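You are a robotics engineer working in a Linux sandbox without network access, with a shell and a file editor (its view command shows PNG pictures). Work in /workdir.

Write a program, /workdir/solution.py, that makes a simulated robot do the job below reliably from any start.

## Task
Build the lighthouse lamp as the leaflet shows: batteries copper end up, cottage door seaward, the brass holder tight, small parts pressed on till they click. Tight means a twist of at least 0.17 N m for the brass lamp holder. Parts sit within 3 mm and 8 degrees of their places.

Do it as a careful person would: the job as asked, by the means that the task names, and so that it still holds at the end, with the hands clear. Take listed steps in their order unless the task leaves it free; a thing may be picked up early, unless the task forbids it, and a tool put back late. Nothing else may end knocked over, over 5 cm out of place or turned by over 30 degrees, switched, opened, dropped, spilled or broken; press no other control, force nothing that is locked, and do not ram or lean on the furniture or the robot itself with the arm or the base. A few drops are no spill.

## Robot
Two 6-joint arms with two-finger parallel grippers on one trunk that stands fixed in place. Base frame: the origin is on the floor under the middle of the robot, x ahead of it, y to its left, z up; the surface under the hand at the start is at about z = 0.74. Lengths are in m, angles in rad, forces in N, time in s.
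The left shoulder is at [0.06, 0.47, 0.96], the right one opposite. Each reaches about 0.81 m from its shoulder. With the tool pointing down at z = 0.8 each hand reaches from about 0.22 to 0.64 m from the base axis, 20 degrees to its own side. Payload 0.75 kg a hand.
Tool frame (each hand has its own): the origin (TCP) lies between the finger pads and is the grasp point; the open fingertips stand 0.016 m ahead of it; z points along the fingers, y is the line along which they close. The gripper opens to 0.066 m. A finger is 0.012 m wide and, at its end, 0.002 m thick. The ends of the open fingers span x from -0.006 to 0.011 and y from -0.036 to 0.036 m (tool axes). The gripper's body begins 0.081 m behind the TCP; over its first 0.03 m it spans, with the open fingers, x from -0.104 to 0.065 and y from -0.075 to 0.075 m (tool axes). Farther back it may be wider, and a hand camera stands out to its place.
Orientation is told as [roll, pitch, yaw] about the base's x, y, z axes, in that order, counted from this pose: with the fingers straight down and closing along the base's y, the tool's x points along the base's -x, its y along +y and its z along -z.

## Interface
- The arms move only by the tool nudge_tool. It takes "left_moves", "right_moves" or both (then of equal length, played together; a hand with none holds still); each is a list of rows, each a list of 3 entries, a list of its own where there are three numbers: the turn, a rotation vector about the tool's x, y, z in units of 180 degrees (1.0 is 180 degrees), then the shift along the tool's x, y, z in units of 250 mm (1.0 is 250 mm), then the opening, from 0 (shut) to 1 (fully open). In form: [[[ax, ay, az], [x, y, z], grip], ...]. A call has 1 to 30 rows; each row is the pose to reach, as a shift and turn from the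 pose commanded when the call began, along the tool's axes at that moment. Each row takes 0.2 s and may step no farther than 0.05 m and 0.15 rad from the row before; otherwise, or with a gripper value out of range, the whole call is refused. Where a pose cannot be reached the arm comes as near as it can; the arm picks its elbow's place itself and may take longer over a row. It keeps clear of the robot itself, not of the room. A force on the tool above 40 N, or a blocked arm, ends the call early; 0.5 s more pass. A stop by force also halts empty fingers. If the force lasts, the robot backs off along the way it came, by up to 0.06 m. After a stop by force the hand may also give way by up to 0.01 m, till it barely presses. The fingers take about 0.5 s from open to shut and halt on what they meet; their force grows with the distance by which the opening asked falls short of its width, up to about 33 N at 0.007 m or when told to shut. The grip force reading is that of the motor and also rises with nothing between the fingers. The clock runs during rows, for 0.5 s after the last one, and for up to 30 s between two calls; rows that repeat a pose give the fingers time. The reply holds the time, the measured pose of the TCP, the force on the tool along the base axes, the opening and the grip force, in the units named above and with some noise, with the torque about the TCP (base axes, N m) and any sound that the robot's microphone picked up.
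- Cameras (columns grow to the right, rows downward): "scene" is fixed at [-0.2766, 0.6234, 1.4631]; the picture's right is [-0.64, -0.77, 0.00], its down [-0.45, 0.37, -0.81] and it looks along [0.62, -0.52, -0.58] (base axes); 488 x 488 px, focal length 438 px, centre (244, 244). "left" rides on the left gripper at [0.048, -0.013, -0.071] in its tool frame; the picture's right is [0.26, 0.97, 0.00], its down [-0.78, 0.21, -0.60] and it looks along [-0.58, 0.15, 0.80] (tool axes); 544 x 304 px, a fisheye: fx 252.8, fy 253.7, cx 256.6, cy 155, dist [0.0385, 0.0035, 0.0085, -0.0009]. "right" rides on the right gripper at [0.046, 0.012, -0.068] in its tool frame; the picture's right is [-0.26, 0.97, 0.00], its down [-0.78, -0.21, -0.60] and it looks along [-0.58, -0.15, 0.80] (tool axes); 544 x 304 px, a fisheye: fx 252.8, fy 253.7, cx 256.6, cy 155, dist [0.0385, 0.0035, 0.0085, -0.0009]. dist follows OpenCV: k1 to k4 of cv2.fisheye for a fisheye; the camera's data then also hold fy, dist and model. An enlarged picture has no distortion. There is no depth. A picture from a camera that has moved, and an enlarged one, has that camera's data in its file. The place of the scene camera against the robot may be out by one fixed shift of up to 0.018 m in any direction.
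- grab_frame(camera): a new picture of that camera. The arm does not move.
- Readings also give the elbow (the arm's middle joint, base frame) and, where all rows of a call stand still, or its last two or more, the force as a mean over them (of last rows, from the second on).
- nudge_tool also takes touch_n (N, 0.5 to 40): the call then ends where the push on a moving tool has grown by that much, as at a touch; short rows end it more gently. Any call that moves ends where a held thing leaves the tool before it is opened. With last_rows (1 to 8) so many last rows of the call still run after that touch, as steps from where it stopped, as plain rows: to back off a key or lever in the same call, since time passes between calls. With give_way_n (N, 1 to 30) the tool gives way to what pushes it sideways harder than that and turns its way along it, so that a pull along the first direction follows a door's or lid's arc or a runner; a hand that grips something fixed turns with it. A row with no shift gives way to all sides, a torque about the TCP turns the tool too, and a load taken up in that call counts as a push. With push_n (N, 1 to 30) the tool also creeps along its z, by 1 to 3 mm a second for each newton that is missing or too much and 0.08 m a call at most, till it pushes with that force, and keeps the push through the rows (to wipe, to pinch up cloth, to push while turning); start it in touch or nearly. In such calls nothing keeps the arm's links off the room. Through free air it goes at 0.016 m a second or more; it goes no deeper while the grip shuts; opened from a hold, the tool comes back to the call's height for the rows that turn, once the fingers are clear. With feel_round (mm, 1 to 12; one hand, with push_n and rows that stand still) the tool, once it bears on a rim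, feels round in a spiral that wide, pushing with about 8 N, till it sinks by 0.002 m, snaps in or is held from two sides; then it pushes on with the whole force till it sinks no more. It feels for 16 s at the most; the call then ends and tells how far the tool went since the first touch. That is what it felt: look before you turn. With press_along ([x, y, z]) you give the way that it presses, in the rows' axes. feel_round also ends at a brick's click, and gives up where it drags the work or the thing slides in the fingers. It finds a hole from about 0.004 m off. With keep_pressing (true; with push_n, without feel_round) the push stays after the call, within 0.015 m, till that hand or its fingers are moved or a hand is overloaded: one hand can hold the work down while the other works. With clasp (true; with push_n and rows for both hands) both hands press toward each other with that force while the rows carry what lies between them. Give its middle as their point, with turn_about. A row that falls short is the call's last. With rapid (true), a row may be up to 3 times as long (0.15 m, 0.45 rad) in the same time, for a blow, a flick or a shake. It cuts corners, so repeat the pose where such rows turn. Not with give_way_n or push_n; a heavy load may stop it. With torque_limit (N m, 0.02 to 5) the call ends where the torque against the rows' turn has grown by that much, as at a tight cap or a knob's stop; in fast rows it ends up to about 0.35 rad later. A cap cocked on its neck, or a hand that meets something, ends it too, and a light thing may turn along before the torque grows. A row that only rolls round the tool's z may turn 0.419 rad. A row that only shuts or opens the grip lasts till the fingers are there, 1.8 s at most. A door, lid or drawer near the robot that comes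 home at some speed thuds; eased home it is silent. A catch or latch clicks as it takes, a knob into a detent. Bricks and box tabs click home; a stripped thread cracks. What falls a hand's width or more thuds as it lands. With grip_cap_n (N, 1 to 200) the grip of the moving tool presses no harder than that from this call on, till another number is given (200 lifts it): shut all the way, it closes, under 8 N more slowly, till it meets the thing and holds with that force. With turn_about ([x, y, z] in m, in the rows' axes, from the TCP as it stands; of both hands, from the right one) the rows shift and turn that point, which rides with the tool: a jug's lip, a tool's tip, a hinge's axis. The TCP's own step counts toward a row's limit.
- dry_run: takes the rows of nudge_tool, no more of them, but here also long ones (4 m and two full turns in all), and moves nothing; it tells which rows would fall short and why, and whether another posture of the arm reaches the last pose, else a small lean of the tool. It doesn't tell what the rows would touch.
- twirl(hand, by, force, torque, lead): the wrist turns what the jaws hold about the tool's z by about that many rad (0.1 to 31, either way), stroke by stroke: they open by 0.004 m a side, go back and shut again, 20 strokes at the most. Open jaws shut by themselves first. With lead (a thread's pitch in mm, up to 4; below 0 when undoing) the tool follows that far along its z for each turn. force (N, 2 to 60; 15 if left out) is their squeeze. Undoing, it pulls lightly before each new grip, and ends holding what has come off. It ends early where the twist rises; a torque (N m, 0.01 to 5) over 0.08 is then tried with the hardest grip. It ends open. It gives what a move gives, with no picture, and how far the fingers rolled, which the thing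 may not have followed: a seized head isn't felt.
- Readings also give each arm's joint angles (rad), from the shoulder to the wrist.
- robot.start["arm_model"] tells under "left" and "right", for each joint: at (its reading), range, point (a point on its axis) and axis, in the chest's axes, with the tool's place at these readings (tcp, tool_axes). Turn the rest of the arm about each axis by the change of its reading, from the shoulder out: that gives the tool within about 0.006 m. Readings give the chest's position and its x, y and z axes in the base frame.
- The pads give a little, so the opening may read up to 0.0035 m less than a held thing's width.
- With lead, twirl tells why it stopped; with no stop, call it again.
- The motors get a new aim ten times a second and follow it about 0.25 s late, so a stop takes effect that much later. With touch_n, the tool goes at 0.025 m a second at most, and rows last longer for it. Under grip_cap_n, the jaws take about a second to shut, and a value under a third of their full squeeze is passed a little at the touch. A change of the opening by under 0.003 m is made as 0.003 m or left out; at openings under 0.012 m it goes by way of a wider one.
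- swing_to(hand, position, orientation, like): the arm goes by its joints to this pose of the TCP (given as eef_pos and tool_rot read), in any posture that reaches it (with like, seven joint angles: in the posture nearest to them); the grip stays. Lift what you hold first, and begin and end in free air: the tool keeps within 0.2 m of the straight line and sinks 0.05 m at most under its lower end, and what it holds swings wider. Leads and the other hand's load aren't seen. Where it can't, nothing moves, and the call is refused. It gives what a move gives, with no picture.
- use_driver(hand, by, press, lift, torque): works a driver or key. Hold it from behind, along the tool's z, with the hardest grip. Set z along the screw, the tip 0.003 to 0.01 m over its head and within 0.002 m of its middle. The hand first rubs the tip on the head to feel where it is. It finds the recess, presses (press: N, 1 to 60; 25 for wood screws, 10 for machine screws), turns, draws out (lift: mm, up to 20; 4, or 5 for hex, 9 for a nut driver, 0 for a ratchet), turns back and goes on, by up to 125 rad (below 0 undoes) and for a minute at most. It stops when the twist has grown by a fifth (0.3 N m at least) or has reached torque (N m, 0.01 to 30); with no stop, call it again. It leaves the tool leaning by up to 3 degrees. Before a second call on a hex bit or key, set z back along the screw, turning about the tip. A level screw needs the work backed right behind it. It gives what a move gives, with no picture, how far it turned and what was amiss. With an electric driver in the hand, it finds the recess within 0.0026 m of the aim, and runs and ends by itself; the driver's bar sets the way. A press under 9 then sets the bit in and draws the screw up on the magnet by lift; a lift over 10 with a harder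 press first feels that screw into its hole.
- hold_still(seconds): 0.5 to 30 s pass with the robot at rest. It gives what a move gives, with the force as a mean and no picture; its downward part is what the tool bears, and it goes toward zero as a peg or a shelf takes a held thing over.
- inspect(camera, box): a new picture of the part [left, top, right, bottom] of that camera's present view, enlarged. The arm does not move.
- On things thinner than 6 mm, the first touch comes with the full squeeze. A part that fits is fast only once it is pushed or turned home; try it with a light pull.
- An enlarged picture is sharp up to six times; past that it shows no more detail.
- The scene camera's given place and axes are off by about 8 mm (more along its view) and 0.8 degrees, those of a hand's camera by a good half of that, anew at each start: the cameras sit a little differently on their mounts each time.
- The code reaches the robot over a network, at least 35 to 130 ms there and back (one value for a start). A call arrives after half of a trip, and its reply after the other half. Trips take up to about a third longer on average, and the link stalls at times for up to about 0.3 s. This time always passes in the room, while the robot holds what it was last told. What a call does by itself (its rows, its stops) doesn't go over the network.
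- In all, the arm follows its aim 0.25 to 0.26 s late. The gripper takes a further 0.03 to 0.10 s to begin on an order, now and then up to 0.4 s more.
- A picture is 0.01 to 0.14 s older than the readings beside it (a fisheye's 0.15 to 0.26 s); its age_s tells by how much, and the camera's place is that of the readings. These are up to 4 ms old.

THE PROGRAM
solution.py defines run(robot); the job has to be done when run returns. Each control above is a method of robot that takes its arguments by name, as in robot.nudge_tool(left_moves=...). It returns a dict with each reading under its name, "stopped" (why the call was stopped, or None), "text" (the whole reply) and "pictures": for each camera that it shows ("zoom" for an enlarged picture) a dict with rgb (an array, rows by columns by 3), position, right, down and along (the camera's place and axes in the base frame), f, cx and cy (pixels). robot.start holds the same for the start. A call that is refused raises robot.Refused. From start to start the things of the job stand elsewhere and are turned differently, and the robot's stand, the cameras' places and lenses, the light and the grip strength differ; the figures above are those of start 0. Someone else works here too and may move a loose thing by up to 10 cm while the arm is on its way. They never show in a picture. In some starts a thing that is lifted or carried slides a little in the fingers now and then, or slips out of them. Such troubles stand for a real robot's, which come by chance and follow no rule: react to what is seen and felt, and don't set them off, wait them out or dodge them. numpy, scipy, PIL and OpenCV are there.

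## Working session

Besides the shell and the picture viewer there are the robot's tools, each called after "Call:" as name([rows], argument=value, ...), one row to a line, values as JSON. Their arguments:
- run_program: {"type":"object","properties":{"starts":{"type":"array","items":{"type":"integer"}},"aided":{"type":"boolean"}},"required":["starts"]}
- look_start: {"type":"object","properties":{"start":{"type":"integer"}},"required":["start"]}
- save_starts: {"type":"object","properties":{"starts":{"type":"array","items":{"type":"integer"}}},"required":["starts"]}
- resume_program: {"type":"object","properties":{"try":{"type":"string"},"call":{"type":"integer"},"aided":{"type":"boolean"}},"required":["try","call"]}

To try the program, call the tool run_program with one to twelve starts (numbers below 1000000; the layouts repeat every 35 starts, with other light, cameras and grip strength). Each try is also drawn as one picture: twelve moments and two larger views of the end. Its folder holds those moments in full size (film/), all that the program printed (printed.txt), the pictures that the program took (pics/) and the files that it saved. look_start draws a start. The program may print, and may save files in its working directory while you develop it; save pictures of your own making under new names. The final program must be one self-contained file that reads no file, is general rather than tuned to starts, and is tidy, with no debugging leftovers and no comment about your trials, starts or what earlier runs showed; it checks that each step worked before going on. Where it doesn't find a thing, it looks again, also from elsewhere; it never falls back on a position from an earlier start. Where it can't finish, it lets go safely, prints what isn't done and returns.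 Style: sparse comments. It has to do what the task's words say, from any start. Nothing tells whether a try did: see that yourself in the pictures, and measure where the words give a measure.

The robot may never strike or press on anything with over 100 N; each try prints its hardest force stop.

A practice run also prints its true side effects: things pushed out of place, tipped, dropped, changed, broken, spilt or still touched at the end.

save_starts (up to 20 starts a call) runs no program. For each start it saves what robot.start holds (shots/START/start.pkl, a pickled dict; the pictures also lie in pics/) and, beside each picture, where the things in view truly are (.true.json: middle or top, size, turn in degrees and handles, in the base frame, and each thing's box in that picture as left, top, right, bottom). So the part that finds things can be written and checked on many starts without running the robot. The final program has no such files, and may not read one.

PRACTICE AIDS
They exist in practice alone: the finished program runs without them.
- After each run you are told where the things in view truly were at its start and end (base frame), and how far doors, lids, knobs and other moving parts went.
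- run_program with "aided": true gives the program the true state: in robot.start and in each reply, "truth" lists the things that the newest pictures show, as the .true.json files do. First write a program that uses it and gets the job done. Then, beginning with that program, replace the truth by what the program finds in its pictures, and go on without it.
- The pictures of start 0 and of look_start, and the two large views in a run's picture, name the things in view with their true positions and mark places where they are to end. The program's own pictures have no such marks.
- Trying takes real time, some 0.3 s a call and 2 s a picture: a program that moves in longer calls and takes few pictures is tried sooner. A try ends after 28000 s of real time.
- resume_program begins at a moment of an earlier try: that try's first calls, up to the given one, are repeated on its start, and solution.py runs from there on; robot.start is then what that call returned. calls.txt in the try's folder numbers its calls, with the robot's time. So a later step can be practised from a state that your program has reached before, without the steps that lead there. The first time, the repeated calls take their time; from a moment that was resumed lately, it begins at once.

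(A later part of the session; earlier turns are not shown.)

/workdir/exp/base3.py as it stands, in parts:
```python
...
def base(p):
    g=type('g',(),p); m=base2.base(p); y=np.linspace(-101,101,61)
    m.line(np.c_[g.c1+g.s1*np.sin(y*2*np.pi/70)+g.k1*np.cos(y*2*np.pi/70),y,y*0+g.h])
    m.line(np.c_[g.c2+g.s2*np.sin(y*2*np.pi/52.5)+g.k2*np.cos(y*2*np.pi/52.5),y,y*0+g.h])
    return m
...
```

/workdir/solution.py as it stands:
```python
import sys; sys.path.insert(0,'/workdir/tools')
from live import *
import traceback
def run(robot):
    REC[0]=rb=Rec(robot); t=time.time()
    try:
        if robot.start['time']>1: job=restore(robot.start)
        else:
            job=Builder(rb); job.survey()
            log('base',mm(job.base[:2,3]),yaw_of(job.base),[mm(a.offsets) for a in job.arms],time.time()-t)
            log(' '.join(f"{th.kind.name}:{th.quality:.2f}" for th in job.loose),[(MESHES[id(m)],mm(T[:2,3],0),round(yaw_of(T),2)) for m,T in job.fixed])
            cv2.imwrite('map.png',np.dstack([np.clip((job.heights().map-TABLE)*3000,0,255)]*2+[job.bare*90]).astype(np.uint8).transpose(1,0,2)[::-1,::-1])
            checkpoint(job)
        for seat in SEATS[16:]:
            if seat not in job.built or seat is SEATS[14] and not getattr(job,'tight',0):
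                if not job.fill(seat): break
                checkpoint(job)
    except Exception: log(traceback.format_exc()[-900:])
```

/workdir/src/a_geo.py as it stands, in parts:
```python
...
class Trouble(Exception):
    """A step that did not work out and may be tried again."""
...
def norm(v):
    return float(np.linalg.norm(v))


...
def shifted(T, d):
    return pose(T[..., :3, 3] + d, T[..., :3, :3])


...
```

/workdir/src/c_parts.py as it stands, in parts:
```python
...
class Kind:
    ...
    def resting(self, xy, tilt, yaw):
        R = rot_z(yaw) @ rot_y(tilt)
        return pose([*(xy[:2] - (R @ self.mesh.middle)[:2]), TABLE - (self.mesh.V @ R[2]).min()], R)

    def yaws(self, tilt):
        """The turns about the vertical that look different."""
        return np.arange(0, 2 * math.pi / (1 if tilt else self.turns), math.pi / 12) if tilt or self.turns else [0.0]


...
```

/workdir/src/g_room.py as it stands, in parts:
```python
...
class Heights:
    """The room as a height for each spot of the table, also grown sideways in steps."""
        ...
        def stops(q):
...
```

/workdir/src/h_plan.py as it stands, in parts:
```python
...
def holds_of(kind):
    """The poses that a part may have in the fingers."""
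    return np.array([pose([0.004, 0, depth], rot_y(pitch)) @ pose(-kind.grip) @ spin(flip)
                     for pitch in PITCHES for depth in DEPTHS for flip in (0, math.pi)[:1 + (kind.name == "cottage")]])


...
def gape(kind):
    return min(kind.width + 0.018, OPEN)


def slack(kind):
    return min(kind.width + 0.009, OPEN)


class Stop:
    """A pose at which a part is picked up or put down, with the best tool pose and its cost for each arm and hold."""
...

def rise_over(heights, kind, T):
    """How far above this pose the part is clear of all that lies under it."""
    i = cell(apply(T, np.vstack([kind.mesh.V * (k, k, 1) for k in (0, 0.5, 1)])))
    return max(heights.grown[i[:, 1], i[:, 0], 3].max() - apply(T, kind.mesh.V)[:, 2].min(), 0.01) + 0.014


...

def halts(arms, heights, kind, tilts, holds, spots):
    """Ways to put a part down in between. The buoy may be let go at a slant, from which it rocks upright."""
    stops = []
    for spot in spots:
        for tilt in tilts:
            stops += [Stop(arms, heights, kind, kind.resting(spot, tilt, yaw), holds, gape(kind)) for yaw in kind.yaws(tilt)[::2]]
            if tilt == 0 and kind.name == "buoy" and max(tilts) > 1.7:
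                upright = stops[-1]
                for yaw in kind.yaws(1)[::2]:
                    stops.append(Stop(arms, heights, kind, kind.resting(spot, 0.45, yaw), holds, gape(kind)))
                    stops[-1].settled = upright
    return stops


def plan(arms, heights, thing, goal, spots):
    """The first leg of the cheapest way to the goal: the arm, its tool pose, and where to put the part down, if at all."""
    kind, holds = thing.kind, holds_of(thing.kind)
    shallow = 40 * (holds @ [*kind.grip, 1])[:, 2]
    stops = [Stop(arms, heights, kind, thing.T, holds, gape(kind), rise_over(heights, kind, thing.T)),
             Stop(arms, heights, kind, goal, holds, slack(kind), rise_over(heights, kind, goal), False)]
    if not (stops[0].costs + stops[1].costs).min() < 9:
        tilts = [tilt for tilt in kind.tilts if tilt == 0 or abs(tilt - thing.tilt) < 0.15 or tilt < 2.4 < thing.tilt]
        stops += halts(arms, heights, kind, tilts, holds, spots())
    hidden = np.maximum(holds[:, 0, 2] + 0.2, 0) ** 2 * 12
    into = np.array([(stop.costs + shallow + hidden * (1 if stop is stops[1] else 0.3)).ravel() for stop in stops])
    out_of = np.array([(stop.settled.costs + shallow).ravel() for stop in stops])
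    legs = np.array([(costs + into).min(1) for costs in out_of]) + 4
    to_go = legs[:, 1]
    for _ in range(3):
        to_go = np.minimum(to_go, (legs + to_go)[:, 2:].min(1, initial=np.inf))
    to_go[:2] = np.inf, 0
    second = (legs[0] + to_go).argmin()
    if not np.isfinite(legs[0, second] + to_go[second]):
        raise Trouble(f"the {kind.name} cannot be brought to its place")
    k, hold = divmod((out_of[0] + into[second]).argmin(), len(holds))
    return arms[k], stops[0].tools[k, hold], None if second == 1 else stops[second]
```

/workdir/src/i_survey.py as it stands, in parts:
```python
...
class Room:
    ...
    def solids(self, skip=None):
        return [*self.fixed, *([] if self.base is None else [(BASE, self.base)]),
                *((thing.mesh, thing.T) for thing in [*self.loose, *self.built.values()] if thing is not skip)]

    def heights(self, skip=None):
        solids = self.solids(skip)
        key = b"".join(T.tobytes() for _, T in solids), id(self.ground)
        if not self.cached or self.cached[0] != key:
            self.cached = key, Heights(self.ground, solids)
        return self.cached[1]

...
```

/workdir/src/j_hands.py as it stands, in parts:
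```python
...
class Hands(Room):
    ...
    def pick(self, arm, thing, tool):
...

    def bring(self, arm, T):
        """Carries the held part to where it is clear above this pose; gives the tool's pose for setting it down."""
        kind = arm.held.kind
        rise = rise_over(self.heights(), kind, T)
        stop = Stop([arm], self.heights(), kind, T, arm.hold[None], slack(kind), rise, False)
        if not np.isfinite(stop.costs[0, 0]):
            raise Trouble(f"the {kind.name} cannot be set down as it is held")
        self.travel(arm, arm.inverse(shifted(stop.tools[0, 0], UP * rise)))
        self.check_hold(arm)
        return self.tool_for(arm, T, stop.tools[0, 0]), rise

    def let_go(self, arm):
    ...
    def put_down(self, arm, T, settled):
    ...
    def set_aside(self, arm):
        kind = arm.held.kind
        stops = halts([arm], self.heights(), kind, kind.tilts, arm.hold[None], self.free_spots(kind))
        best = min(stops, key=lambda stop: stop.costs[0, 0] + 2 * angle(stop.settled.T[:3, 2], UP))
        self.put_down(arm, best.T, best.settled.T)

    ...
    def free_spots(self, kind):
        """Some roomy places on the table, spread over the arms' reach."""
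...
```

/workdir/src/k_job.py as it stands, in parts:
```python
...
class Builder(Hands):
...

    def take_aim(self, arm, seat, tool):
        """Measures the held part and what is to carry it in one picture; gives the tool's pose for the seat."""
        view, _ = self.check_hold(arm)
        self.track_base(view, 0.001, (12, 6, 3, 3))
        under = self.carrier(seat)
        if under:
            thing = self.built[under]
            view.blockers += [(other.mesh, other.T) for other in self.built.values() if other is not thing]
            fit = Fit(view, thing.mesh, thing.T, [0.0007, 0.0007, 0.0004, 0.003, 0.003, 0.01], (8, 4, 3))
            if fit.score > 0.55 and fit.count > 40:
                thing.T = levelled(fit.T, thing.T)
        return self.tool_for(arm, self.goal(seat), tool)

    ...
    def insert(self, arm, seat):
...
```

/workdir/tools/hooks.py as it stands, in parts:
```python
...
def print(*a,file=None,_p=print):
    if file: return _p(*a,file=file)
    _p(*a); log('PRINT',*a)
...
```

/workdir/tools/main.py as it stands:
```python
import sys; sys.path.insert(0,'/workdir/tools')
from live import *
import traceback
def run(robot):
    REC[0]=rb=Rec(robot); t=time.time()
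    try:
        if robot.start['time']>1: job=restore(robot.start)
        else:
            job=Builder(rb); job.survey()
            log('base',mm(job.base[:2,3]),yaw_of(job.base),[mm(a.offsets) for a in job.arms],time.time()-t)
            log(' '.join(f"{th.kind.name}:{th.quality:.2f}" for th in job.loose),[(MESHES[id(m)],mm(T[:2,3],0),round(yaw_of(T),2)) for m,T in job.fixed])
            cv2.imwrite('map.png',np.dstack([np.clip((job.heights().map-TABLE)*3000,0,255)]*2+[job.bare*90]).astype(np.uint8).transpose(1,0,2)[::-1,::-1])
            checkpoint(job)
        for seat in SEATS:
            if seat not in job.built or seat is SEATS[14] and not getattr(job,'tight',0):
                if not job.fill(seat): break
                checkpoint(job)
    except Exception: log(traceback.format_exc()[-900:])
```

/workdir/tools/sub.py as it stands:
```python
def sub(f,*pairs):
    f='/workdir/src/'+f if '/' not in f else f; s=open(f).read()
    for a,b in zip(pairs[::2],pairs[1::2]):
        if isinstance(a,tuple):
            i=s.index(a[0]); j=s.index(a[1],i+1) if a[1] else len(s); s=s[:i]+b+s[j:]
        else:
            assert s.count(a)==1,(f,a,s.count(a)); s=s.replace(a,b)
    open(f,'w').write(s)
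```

```bash
cd /workdir; cat runs/035_start5/log.txt | cut -c1-150 | head -150
```

```text
742 RESTORED /workdir/runs/034_start5/ck/1291.5_0.477_0.239.pkl 0.2
742 PLAN glass [576.0, 367.0, 769.0] 1 left lean 15 halt None 0.3s
744   refit glass True 0.63 [1.1, -0.2, -0.9] [-0.5, -0.4, 0.0]
749     line z 73.6 err [-1.6, -2.0, -1.1] [-0.1, 0.5, -0.2] [1.0, -0.0, -2.0]
750   hold 0.96 718 w 39.9 [0.3, -0.3, 0.1] [0.2, 0.2, -0.3] at [5.1, -0.3, 6.4] lean 15
752   hold 0.94 690 w 39.9 [0.0, -0.0, -0.0] [-0.1, 0.0, -0.2] at [5.1, -0.3, 6.4] lean 15
753   base 0.84 203 [0.2, 2.3, 0.4] [-0.1, 0.3, 0.5]
754     line z 229.8 err [1.5, 0.9, -1.3] [0.0, -0.0, 0.2] [6.0, -5.0, 1.0]
755     line z 217.5 err [1.2, 0.5, -1.7] [0.0, -0.0, 0.3] [6.0, -5.0, 0.0]
756   hold 0.93 697 w 39.9 [0.0, 0.0, -0.1] [-0.0, 0.1, -0.2] at [5.1, -0.3, 6.3] lean 15
756   base 0.8 120 [0.2, 0.4, 0.9] [0.1, 0.3, 0.0]
757     line z 208.5 err [0.1, -0.6, 3.1] [-0.2, -0.1, -0.1] [5.0, -5.0, 1.0]
758     sink z 201.5 err [1.0, 0.3, -2.1] [-0.2, -0.2, -0.1] [1.0, -0.0, 5.0]
758   ENTER 0 True [1.0, 0.3, 0.9] [-0.2, -0.2, -0.1] [1.0, -0.0, 5.0]
759     press 4 z 199.4 err [0.8, 0.5, 0.0] [-0.2, -0.2, 0.0] [3.0, -3.0, 9.0] w 39.9
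760     press 8 z 199.4 err [0.7, 0.6, -0.1] [-0.3, -0.3, 0.2] [2.0, -1.0, 11.0] w 39.9
761     press 1 z 199.3 err [-0.1, 0.0, 0.1] [0.2, 0.2, -0.1] [1.0, -0.0, 5.0] w 39.9
762   hold 0.93 638 w 39.9 [-0.0, -0.0, -0.0] [0.1, 0.3, -0.1] at [5.1, -0.3, 6.3] lean 16
762   HOME True 1.4 []
765   SEATED glass 0.93 [-0.7, -0.6, 0.5] [-0.0, -0.0, 0.0] []
766 CHECKPOINT 16  t 1329.6
766 PLAN dome [280.0, 262.0, 758.0] 0 left lean 15 halt None 0.3s
768   refit dome True 0.97 [0.5, 1.0, 1.0] [0.4, 0.0, 0.0]
772     line z 47.2 err [-0.8, 1.3, -0.2] [0.2, 0.1, 0.2] [2.0, -1.0, -3.0]
773   hold 0.98 609 w 48.5 [2.2, -0.2, -0.2] [0.4, 0.1, 0.0] at [5.8, -0.2, 7.9] lean 15
775   hold 0.96 587 w 48.5 [0.1, -0.0, -0.0] [-0.1, 0.0, 0.3] at [5.8, -0.2, 7.8] lean 15
776   base 0.79 222 [-0.4, -0.8, 0.3] [-0.1, 0.2, 0.0]
777     line z 237.1 err [0.7, -1.0, 2.3] [-0.1, -0.4, -0.0] [-1.0, 1.0, 0.0]
778   hold 0.98 593 w 48.5 [0.0, -0.0, 0.0] [0.1, 0.0, 0.3] at [5.9, -0.2, 7.9] lean 16
778   base 0.72 56 [1.3, 0.5, 0.5] [0.1, 0.0, 0.9]
779     line z 228.1 err [-1.2, 0.1, -3.9] [0.4, 0.1, -0.1] [1.0, -1.0, 1.0]
780     line z 227.6 err [-1.0, -0.5, -0.5] [-0.0, 0.0, -0.2] [1.0, -1.0, -2.0]
781     line z 227.1 err [-0.1, -0.9, 0.7] [-0.3, -0.1, 0.0] [-3.0, 3.0, -1.0]
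782     sink z 221.1 err [0.4, 0.7, -2.5] [0.2, 0.1, -0.0] [2.0, -3.0, 7.0]
782   ENTER 0 True [0.4, 0.7, 0.5] [0.2, 0.1, -0.0] [2.0, -3.0, 7.0]
783     press 4 z 218.6 err [0.4, 0.7, -0.1] [-0.1, -0.2, -0.1] [4.0, -3.0, 12.0] w 48.5
784     press 8 z 218.5 err [0.2, 0.8, 0.0] [-0.1, -0.2, 0.0] [2.0, -1.0, 11.0] w 48.5
785     press 1 z 218.5 err [-0.2, 0.1, 0.1] [-0.0, -0.0, 0.1] [3.0, -3.0, 7.0] w 48.5
786   hold 0.96 586 w 48.5 [-0.0, 0.0, -0.1] [-0.0, 0.3, 0.2] at [5.8, -0.2, 7.8] lean 16
786   HOME True 1.0 []
789   SEATED dome 0.97 [-1.1, -0.6, 0.0] [0.1, -0.1, -0.0] []
790 CHECKPOINT 17  t 1369.2
790 PLAN finial [253.0, 55.0, 747.0] 90 right lean 30 halt ([420.0, -460.0], 90) 1.4s
793   refit finial True 0.79 [-0.2, 1.6, 0.1] [-0.1, -0.1, -1.0]
800     line z 43.8 err [0.2, -0.1, 0.2] [-0.2, 0.0, -0.1] [2.0, 4.0, -2.0]
801   hold 0.94 315 w 13.0 [0.9, 0.2, -0.4] [-0.0, -0.4, -0.3] at [3.5, 0.2, 11.5] lean 30
801 PRINT Trying again: the finial cannot be set down as it is held.
802     line z 68.0 err [-0.5, -0.8, -0.6] [-0.1, -0.1, -0.1] [2.0, 4.0, -3.0]
802 PRINT Trying again: the finial cannot be set down as it is held.
803     line z 91.4 err [-0.1, 1.1, 2.3] [0.3, 0.0, -0.1] [1.0, 1.0, -3.0]
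803 PRINT Trying again: the finial cannot be set down as it is held.
804     line z 117.7 err [-0.3, 0.7, -0.0] [0.1, 0.1, 0.2] [0.0, 1.0, -2.0]
804 PRINT Trying again: the finial cannot be set down as it is held.
805     line z 141.7 err [0.3, 0.6, -0.4] [0.1, -0.0, 0.0] [0.0, 0.0, -2.0]
805 PRINT Trying again: the finial cannot be set down as it is held.
806     line z 165.3 err [-0.1, 0.7, 0.4] [0.0, 0.2, 0.1] [0.0, 1.0, -2.0]
806 PRINT Trying again: the finial cannot be set down as it is held.
807     line z 189.7 err [-0.6, -0.7, -0.9] [0.1, 0.1, 0.2] [0.0, 1.0, -2.0]
807 PRINT Trying again: the finial cannot be set down as it is held.
808     line z 212.8 err [-0.3, 0.5, -0.1] [0.1, 0.1, -0.0] [0.0, 1.0, -2.0]
808 PRINT Trying again: the finial cannot be set down as it is held.
809     line z 236.7 err [-0.1, -0.2, -0.1] [0.0, 0.1, 0.1] [1.0, 1.0, -2.0]
809 PRINT Trying again: the finial cannot be set down as it is held.
810     line z 260.6 err [-0.1, 0.2, -0.5] [0.0, 0.0, -0.0] [0.0, 1.0, -2.0]
810 PRINT Trying again: the finial cannot be set down as it is held.
```

```bash
cd /workdir; python3 - <<'E'
import sys; sys.path.insert(0,'tools')
from sub import sub
sub('j_hands.py','''    def bring(self, arm, T):
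        """Carries the held part to where it is clear above this pose; gives the tool's pose for setting it down."""
        kind = arm.held.kind
        rise = rise_over(self.heights(), kind, T)
        stop = Stop([arm], self.heights(), kind, T, arm.hold[None], slack(kind), rise, False)
        if not np.isfinite(stop.costs[0, 0]):
            raise Trouble(f"the {kind.name} cannot be set down as it is held")
''','''    def bring(self, arm, T):
        """Carries the held part to where it is clear above this pose; gives the tool's pose for setting it down."""
        kind = arm.held.kind
        rise = rise_over(self.heights(), kind, T)
        for lift in (0, 0.0015, 0.003):
            stop = Stop([arm], self.heights(), kind, shifted(T, UP * lift), arm.hold[None], slack(kind), rise, False)
            if np.isfinite(stop.costs[0, 0]):
                break
        else:
            raise Trouble(f"the {kind.name} cannot be set down as it is held")
''',
'''        stops = halts([arm], self.heights(), kind, kind.tilts, arm.hold[None], self.free_spots(kind))
''','''        stops = halts([arm], self.heights(), kind, kind.tilts, arm.hold[None], self.free_spots(kind), 0.003)
''')
sub('h_plan.py','def halts(arms, heights, kind, tilts, holds, spots):','def halts(arms, heights, kind, tilts, holds, spots, lift=0.0):',
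'''stops += [Stop(arms, heights, kind, kind.resting(spot, tilt, yaw), holds, gape(kind)) for yaw in kind.yaws(tilt)[::2]]''',
'''stops += [Stop(arms, heights, kind, shifted(kind.resting(spot, tilt, yaw), UP * lift), holds, gape(kind))
                      for yaw in kind.yaws(tilt)[::2]]''',
('def plan(','    kind, holds ='),'''def plan(arms, heights, thing, goal, spots, later=None):
    """The first leg of the cheapest way to the goal: the arm, its tool pose, and where to put the part down, if at all.
    With the heights as they will be later, the part is only put where it can be had then."""
''',
'''    stops = [Stop(arms, heights, kind, thing.T, holds, gape(kind), rise_over(heights, kind, thing.T)),
             Stop(arms, heights, kind, goal, holds, slack(kind), rise_over(heights, kind, goal), False)]
    if not (stops[0].costs + stops[1].costs).min() < 9:
''','''    stops, heights = [pick_up(arms, heights, thing)], later or heights
    stops.append(Stop(arms, heights, kind, goal, holds, slack(kind), rise_over(heights, kind, goal), False))
    if later or not (stops[0].costs + stops[1].costs).min() < 9:
''','to_go[:2] = np.inf, 0','to_go[:2] = np.inf, np.inf if later else 0',
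'''def rise_over(''','''def pick_up(arms, heights, thing):
    return Stop(arms, heights, thing.kind, thing.T, holds_of(thing.kind), gape(thing.kind), rise_over(heights, thing.kind, thing.T))


def rise_over(''')
sub('k_job.py','''    def take_aim(''','''    def clear_ahead(self):
        """Moves out the parts that the growing lamp would put out of reach."""
        for k, seat in enumerate(SEATS):
            lamp = [(other.kind.mesh, self.base @ other.T) for other in SEATS[:k] if other not in self.built]
            for thing in [thing for thing in self.loose if thing.kind is seat.kind and lamp and norm(thing.middle - self.base[:3, 3]) < 0.3]:
                later = Heights(self.ground, self.solids(thing) + lamp)
                if pick_up(self.arms, later, thing).costs.min() > pick_up(self.arms, self.heights(thing), thing).costs.min() + 1.5:
                    arm, tool, halt = plan(self.arms, self.heights(thing), thing, self.base @ seat.T, lambda: self.free_spots(seat.kind), later)
                    self.pick(arm, thing, tool)
                    self.put_down(arm, halt.T, halt.settled.T)

    def take_aim(''')
E
sed 's/for seat in SEATS:/for seat in SEATS[16:]:/' tools/main.py > solution.py
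```

```text
(no output)
```

Call:
resume_program(try="035_start5", call=790)

```text
start 5: the program ran to its end; ended at 1485 s after 59 calls; force stops 0; side effects: none; picture: runs/036_start5/film.png
truly, at the start (base frame, m): tower ring middle [0.578, 0.216, 0.754], turned -131.0 degrees; tower ring middle [0.378, 0.156, 0.754], turned -157.0 degrees; tower ring middle [0.583, 0.453, 0.754], turned 66.0 degrees; tower ring middle [0.587, 0.07, 0.754], turned 157.0 degrees; tower ring middle [0.41, 0.391, 0.754], turned -137.0 degrees; night light battery middle [0.609, -0.176, 0.765], turned 6.0 degrees; night light battery middle [0.624, -0.037, 0.765], turned -112.0 degrees; night light battery middle [0.491, -0.137, 0.765], turned 5.0 degrees; lighthouse gallery middle [0.419, 0.28, 0.749], turned -107.0 degrees; lantern glass middle [0.577, 0.358, 0.767], turned 84.0 degrees; lantern dome middle [0.279, 0.259, 0.759], turned -160.0 degrees; toy cottage middle [0.312, -0.139, 0.769], turned 87.0 degrees; cottage roof middle [0.534, -0.438, 0.758], turned 163.0 degrees; brass lamp holder middle [0.356, -0.051, 0.751], turned 97.0 degrees; night light bulb middle [0.578, -0.062, 0.748], turned 15.0 degrees; brass finial middle [0.25, 0.052, 0.747], turned 131.0 degrees
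truly, at the end (base frame, m): tower ring middle [0.477, 0.058, 0.782], turned 103.0 degrees; tower ring middle [0.476, 0.058, 0.804], turned 76.0 degrees; tower ring middle [0.476, 0.058, 0.826], turned 37.0 degrees; tower ring middle [0.476, 0.059, 0.848], turned -115.0 degrees; tower ring middle [0.477, 0.059, 0.87], turned 69.0 degrees; lighthouse gallery middle [0.477, 0.059, 0.887], turned 5.0 degrees; lantern glass middle [0.477, 0.059, 0.917], turned 85.0 degrees; lantern dome middle [0.476, 0.059, 0.956], turned -48.0 degrees; toy cottage middle [0.487, -0.043, 0.791], turned -88.0 degrees; cottage roof middle [0.488, -0.042, 0.832], turned -88.0 degrees; brass lamp holder middle [0.478, 0.058, 0.901], turned 99.0 degrees; night light bulb middle [0.578, -0.062, 0.748], turned 15.0 degrees; brass finial middle [0.476, 0.059, 0.977], turned 176.0 degrees; toy buoy middle [0.415, 0.012, 0.777], turned 101.0 degrees; chimney pot middle [0.488, -0.042, 0.853], turned -90.0 degrees; toy boat middle [0.42, -0.049, 0.772], turned -87.0 degrees
```

```bash
cd /workdir; cat runs/036_start5/log.txt | cut -c1-150 | head -150
```

```text
790 RESTORED /workdir/runs/035_start5/ck/1369.2_0.476_0.239.pkl 0.0
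790 PLAN finial [253.0, 55.0, 747.0] 90 right lean 30 halt ([420.0, -460.0], 90) 1.9s
793   refit finial True 0.79 [-0.2, 1.8, -0.1] [-0.2, -0.2, -1.0]
800     line z 43.6 err [-1.4, -3.1, -2.2] [-0.6, 0.4, -0.1] [0.0, 0.0, -2.0]
801   hold 0.96 324 w 13.0 [1.1, 0.2, -0.7] [-0.0, -0.5, -0.4] at [4.2, 0.2, 12.6] lean 30
804   hold 0.95 316 w 13.0 [-0.0, -0.1, 0.3] [0.2, 0.6, 0.4] at [4.2, 0.1, 12.9] lean 30
805     line z 25.2 err [-0.6, 0.7, -0.5] [0.3, 0.1, -0.2] [-2.0, -0.0, 2.0]
806     line z 19.2 err [0.9, -0.6, 0.7] [-0.1, 0.0, 0.2] [-4.0, -0.0, 5.0]
808 PLAN finial [420.0, -470.0, 747.0] 90 right lean -30 halt None 0.1s
810   refit finial True 0.82 [1.3, -0.9, -0.2] [-1.3, 0.0, 0.9]
814     line z 40.1 err [-0.3, 0.7, 1.5] [-0.1, -0.1, 0.1] [2.0, -1.0, -3.0]
815   hold 0.95 112 w 12.6 [-0.8, 0.2, -0.1] [-0.0, 0.3, 0.1] at [3.4, 0.2, 12.3] lean -29
817   hold 0.95 109 w 12.6 [-0.2, -0.2, 0.6] [-0.1, 0.4, 0.1] at [3.2, 0.0, 12.9] lean 61
818   base 0.65 8 [1.9, -1.0, -0.1] [0.0, 0.0, -0.9]
819     line z 263.0 err [0.5, 0.7, 1.2] [0.4, 0.0, -0.2] [3.0, 7.0, -0.0]
820   hold 0.93 107 w 12.6 [-0.0, 0.0, 0.0] [0.1, -0.0, 0.0] at [3.2, 0.0, 12.9] lean 61
820   base 0.0 0 [0.0, 0.0, 0.0] [0.0, 0.0, 0.0]
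821     line z 254.0 err [0.9, 1.4, 1.5] [0.3, -0.2, 0.1] [-0.0, 0.0, 1.0]
822     line z 253.5 err [1.0, 1.1, 1.1] [0.2, -0.1, 0.1] [2.0, 4.0, -1.0]
823     line z 253.0 err [1.2, 0.8, 2.1] [0.1, -0.1, 0.1] [3.0, 5.0, -1.0]
824     line z 252.5 err [0.8, -0.5, 0.7] [-0.0, -0.1, -0.0] [3.0, 7.0, -1.0]
825     sink z 247.0 err [-0.5, -1.5, -1.4] [-0.5, -0.1, -0.1] [-1.0, -3.0, 3.0]
825   ENTER 0 True [-0.5, -1.5, 2.6] [-0.5, -0.1, -0.1] [-1.0, -3.0, 3.0]
826     press 4 z 245.7 err [-0.2, -0.8, -0.0] [-0.3, 0.2, -0.2] [-2.0, -3.0, 7.0] w 12.6
827     press 8 z 245.6 err [0.1, -0.3, -0.3] [-0.3, 0.2, -0.3] [-1.0, -2.0, 12.0] w 12.6
828     press 12 z 245.3 err [0.3, -0.2, -0.4] [-0.2, 0.4, -0.4] [-1.0, -2.0, 15.0] w 12.6
829     press 1 z 245.0 err [0.2, 0.9, 0.3] [0.0, 0.4, -0.0] [-3.0, -5.0, 1.0] w 12.6
830   hold 0.88 98 w 12.6 [-0.5, -0.1, -0.1] [0.2, -2.8, -0.2] at [2.6, -0.0, 12.8] lean 60
830   HOME True 2.9 []
833   SEATED finial 0.89 [-0.2, -1.0, 1.7] [-0.3, -2.8, 0.0] []
833   OVER left [ 0.    0.26 -0.97]
844     press 6 z 263.2 err [0.1, 1.0, -0.6] [-0.0, -0.2, 0.1] [3.0, -2.0, 11.0] w 5.9
845     press 10 z 262.6 err [-0.2, 1.2, -0.2] [-0.1, -0.3, 0.1] [4.0, -3.0, 15.0] w 6.1
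846    REPLY nudge_tool None heard: snap
846     press 14 z 262.4 err [-0.4, 1.4, -1.0] [0.1, -0.0, -0.3] [-0.0, 0.0, 16.0] w 6.3
847     press 1 z 261.4 err [0.1, -0.3, 0.2] [-0.0, -0.2, -0.0] [0.0, -0.0, 3.0] w 5.5
849 CHECKPOINT 18  t 1485.1
```

```bash
cd /workdir; sed 's/for seat in SEATS:/for seat in SEATS[:0]:/' tools/main.py > solution.py
```

```text
(no output)
```

Call:
run_program(starts=[0,1,2,3,4,6,7,8,9,10,11,12])

```text
start 0: the program ran to its end; ended at 228 s after 82 calls; force stops 0; side effects: none; picture: runs/037_start0/film.png
truly, at the start (base frame, m): tower ring middle [0.523, 0.375, 0.754], turned -83.0 degrees; tower ring middle [0.283, 0.185, 0.754], turned 31.0 degrees; tower ring middle [0.354, 0.348, 0.754], turned 92.0 degrees; tower ring middle [0.501, 0.158, 0.754], turned -146.0 degrees; tower ring middle [0.236, 0.086, 0.754], turned -160.0 degrees; night light battery middle [0.607, -0.371, 0.765], turned 108.0 degrees; night light battery middle [0.328, -0.273, 0.765], turned -161.0 degrees; night light battery middle [0.52, 0.044, 0.765], turned -2.0 degrees; lighthouse gallery middle [0.493, 0.46, 0.749], turned 179.0 degrees; lantern glass middle [0.328, 0.485, 0.767], turned 140.0 degrees; lantern dome middle [0.408, 0.157, 0.759], turned -170.0 degrees; toy cottage middle [0.259, -0.026, 0.769], turned 169.0 degrees; cottage roof middle [0.299, -0.183, 0.758], turned -147.0 degrees; brass lamp holder middle [0.397, 0.224, 0.751], turned 55.0 degrees; night light bulb middle [0.307, 0.042, 0.748], turned -53.0 degrees; brass finial middle [0.214, -0.184, 0.747], turned -176.0 degrees
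truly, at the end (base frame, m): tower ring middle [0.523, 0.375, 0.754], turned -83.0 degrees; tower ring middle [0.283, 0.185, 0.754], turned 31.0 degrees; tower ring middle [0.354, 0.348, 0.754], turned 92.0 degrees; tower ring middle [0.501, 0.158, 0.754], turned -146.0 degrees; tower ring middle [0.236, 0.086, 0.754], turned -160.0 degrees; night light battery middle [0.607, -0.371, 0.765], turned 108.0 degrees; night light battery middle [0.328, -0.273, 0.765], turned -161.0 degrees; night light battery middle [0.52, 0.044, 0.765], turned -2.0 degrees; lighthouse gallery middle [0.493, 0.46, 0.749], turned 179.0 degrees; lantern glass middle [0.328, 0.485, 0.767], turned 140.0 degrees; lantern dome middle [0.408, 0.157, 0.759], turned -170.0 degrees; toy cottage middle [0.259, -0.026, 0.769], turned 169.0 degrees; cottage roof middle [0.299, -0.183, 0.758], turned -147.0 degrees; brass lamp holder middle [0.397, 0.224, 0.751], turned 55.0 degrees; night light bulb middle [0.307, 0.042, 0.748], turned -53.0 degrees; brass finial middle [0.214, -0.184, 0.747], turned -176.0 degrees

start 1: the simulator could not run this start; take another

start 2: the simulator could not run this start; take another

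start 3: the simulator could not run this start; take another

start 4: the program ran to its end; ended at 258 s after 83 calls; force stops 0; side effects: none; picture: runs/037_start4/film.png
truly, at the start (base frame, m): tower ring middle [0.441, 0.447, 0.754], turned 105.0 degrees; tower ring middle [0.251, 0.418, 0.754], turned -62.0 degrees; tower ring middle [0.248, 0.577, 0.754], turned 8.0 degrees; tower ring middle [0.35, 0.454, 0.754], turned -82.0 degrees; tower ring middle [0.528, 0.288, 0.754], turned 131.0 degrees; night light battery middle [0.239, -0.017, 0.765], turned 142.0 degrees; night light battery middle [0.496, -0.03, 0.765], turned 124.0 degrees; night light battery middle [0.38, -0.067, 0.765], turned 131.0 degrees; lighthouse gallery middle [0.437, 0.276, 0.749], turned -132.0 degrees; lantern glass middle [0.683, 0.385, 0.767], turned 111.0 degrees; lantern dome middle [0.226, 0.213, 0.759], turned -49.0 degrees; toy cottage middle [0.578, 0.022, 0.769], turned -35.0 degrees; cottage roof middle [0.375, -0.268, 0.758], turned 23.0 degrees; brass lamp holder middle [0.313, 0.322, 0.751], turned -25.0 degrees; night light bulb middle [0.599, -0.195, 0.748], turned -99.0 degrees; brass finial middle [0.548, 0.204, 0.747], turned -70.0 degrees
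truly, at the end (base frame, m): tower ring middle [0.441, 0.447, 0.754], turned 105.0 degrees; tower ring middle [0.251, 0.418, 0.754], turned -62.0 degrees; tower ring middle [0.248, 0.577, 0.754], turned 8.0 degrees; tower ring middle [0.35, 0.454, 0.754], turned -82.0 degrees; tower ring middle [0.528, 0.288, 0.754], turned 131.0 degrees; night light battery middle [0.239, -0.017, 0.765], turned 142.0 degrees; night light battery middle [0.496, -0.03, 0.765], turned 124.0 degrees; night light battery middle [0.38, -0.067, 0.765], turned 131.0 degrees; lighthouse gallery middle [0.437, 0.276, 0.749], turned -132.0 degrees; lantern glass middle [0.683, 0.385, 0.767], turned 111.0 degrees; lantern dome middle [0.226, 0.213, 0.759], turned -49.0 degrees; toy cottage middle [0.578, 0.022, 0.769], turned -35.0 degrees; cottage roof middle [0.375, -0.268, 0.758], turned 23.0 degrees; brass lamp holder middle [0.313, 0.322, 0.751], turned -25.0 degrees; night light bulb middle [0.599, -0.195, 0.748], turned -99.0 degrees; brass finial middle [0.548, 0.204, 0.747], turned -70.0 degrees

start 6: the simulator could not run this start; take another

start 7: the simulator could not run this start; take another

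start 8: the simulator could not run this start; take another

start 9: the simulator could not run this start; take another

start 10: the simulator could not run this start; take another

start 11: the simulator could not run this start; take another

start 12: the program did not end by itself; ended at 55 s after 52 calls; force stops 0; side effects: none; picture: runs/037_start12/film.png
truly, at the start (base frame, m): tower ring middle [0.488, 0.326, 0.754], turned -64.0 degrees; tower ring middle [0.255, 0.191, 0.754], turned 150.0 degrees; tower ring middle [0.58, 0.505, 0.754], turned -77.0 degrees; tower ring middle [0.487, 0.411, 0.754], turned -75.0 degrees; tower ring middle [0.387, 0.375, 0.754], turned -2.0 degrees; night light battery middle [0.422, -0.182, 0.765], turned -53.0 degrees; night light battery middle [0.688, -0.208, 0.765], turned -50.0 degrees; night light battery middle [0.449, -0.027, 0.765], turned 102.0 degrees; lighthouse gallery middle [0.407, 0.456, 0.749], turned 107.0 degrees; lantern glass middle [0.27, 0.345, 0.767], turned 92.0 degrees; lantern dome middle [0.328, 0.653, 0.759], turned 179.0 degrees; toy cottage middle [0.26, 0.053, 0.769], turned -110.0 degrees; cottage roof middle [0.314, -0.151, 0.758], turned 116.0 degrees; brass lamp holder middle [0.321, 0.494, 0.751], turned 156.0 degrees; night light bulb middle [0.6, -0.214, 0.748], turned 68.0 degrees; brass finial middle [0.499, 0.009, 0.747], turned 68.0 degrees
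truly, at the end (base frame, m): tower ring middle [0.488, 0.326, 0.754], turned -64.0 degrees; tower ring middle [0.255, 0.191, 0.754], turned 150.0 degrees; tower ring middle [0.58, 0.505, 0.754], turned -77.0 degrees; tower ring middle [0.487, 0.411, 0.754], turned -75.0 degrees; tower ring middle [0.387, 0.375, 0.754], turned -2.0 degrees; night light battery middle [0.422, -0.182, 0.765], turned -53.0 degrees; night light battery middle [0.688, -0.208, 0.765], turned -50.0 degrees; night light battery middle [0.449, -0.027, 0.765], turned 102.0 degrees; lighthouse gallery middle [0.407, 0.456, 0.749], turned 107.0 degrees; lantern glass middle [0.27, 0.345, 0.767], turned 92.0 degrees; lantern dome middle [0.328, 0.653, 0.759], turned 179.0 degrees; toy cottage middle [0.26, 0.053, 0.769], turned -110.0 degrees; cottage roof middle [0.314, -0.151, 0.758], turned 116.0 degrees; brass lamp holder middle [0.321, 0.494, 0.751], turned 156.0 degrees; night light bulb middle [0.6, -0.214, 0.748], turned 68.0 degrees; brass finial middle [0.499, 0.009, 0.747], turned 68.0 degrees
```

```bash
cd /workdir; for d in $(ls runs | tail -12); do echo $d $(grep -c . runs/$d/log.txt) $(grep -v "^[0-9]* base" runs/$d/log.txt | python3 -c "
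import sys,re
t=sys.stdin.read(); q=re.findall(r'([a-z]+(?: \d\d)?):(\d\.\d\d)',t); print(len(q),[a+b for a,b in q if float(b)<0.7], re.findall(r'\[\(.*\)\]',t), t[-300:] if 'Trace' in t or 'REPLY' in t else '')"); done
```

```text
037_start0 3 19 ['glass0.66'] ["[('LEAFLET', [634.0, -50.0], 0.04), ('rack', [506.0, -270.0], 1.56)]"]
037_start1 0 [] []
037_start10 0 [] []
037_start11 0 [] []
037_start12 0 [] []
037_start2 0 [] []
037_start3 0 [] []
037_start4 3 19 [] ["[('LEAFLET', [646.0, 95.0], -0.0), ('rack', [509.0, -170.0], 1.57)]"]
037_start6 0 [] []
037_start7 0 [] []
037_start8 0 [] []
037_start9 0 [] []grep: runs/037_start1/log.txt: No such file or directory
grep: runs/037_start1/log.txt: No such file or directory
grep: runs/037_start10/log.txt: No such file or directory
grep: runs/037_start10/log.txt: No such file or directory
grep: runs/037_start11/log.txt: No such file or directory
grep: runs/037_start11/log.txt: No such file or directory
grep: runs/037_start12/log.txt: No such file or directory
grep: runs/037_start12/log.txt: No such file or directory
grep: runs/037_start2/log.txt: No such file or directory
grep: runs/037_start2/log.txt: No such file or directory
grep: runs/037_start3/log.txt: No such file or directory
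grep: runs/037_start3/log.txt: No such file or directory
grep: runs/037_start6/log.txt: No such file or directory
grep: runs/037_start6/log.txt: No such file or directory
grep: runs/037_start7/log.txt: No such file or directory
grep: runs/037_start7/log.txt: No such file or directory
grep: runs/037_start8/log.txt: No such file or directory
grep: runs/037_start8/log.txt: No such file or directory
grep: runs/037_start9/log.txt: No such file or directory
grep: runs/037_start9/log.txt: No such file or directory
```

```bash
cd /workdir; ls -la runs/037_start1 runs/037_start12 | head -30; cat runs/037_start12/printed.txt | tail -5; tail -3 runs/037_start12/calls.txt; free -m; df -h /workdir /tmp | tail -2; du -sh runs; dmesg 2>/dev/null | tail -5; cat /sys/fs/cgroup/memory.events 2>/dev/null; cat /sys/fs/cgroup/memory.max /sys/fs/cgroup/memory.peak 2>/dev/null; ps aux --sort=-rss | head -5 | cut -c1-160
```

```text
runs/037_start1:
total 36
drwxr-xr-x  4 agent agent  4096 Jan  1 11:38 .
drwxr-xr-x 56 agent agent  4096 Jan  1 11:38 ..
drwxr-xr-x  2 agent agent  4096 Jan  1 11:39 .link
-rw-r--r--  1 agent agent 12935 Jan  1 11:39 moves.pkl
drwxr-xr-x  2 agent agent  4096 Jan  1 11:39 pics
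-rw-r--r--  1 agent agent     0 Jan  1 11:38 printed.txt
-rw-r--r--  1 agent agent   964 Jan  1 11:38 solution.py

runs/037_start12:
total 1228
drwxr-xr-x  4 agent agent    4096 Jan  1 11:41 .
drwxr-xr-x 56 agent agent    4096 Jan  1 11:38 ..
-rw-r--r--  1 agent agent    1002 Jan  1  1970 calls.txt
drwxr-xr-x  2 agent agent    4096 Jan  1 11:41 film
-rw-r--r--  1 agent agent 1214937 Jan  1  1970 film.png
-rw-r--r--  1 agent agent   12935 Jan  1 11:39 moves.pkl
drwxr-xr-x  2 agent agent    4096 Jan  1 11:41 pics
-rw-r--r--  1 agent agent       0 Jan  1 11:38 printed.txt
-rw-r--r--  1 agent agent     964 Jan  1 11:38 solution.py
50 53.3 s inspect
51 54.9 s nudge_tool
52 54.9 s inspect
               total        used        free      shared  buff/cache   available
Mem:            3984         346        3584          13         272        3637
Swap:              0           0           0
/dev/vda        252G  2.9G   79G   4% /
/dev/vda        252G  2.9G   79G   4% /
1.4G	runs
USER       PID %CPU %MEM    VSZ   RSS TTY      STAT START   TIME COMMAND
root         1  0.2  0.3  66320 13796 ?        S<Ll  2026   2:29 /process_api --firecracker-init --addr 0.0.0.0:2024 --max-ws-buffer-size 32768 --block-local-co
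agent    26583  0.0  0.1   7112  4172 ?        R    12:00   0:00 ps aux --sort=-rss
agent      448  0.0  0.0   6088  3476 ?        Ss    2026   0:00 bash /dev/fd/3
```

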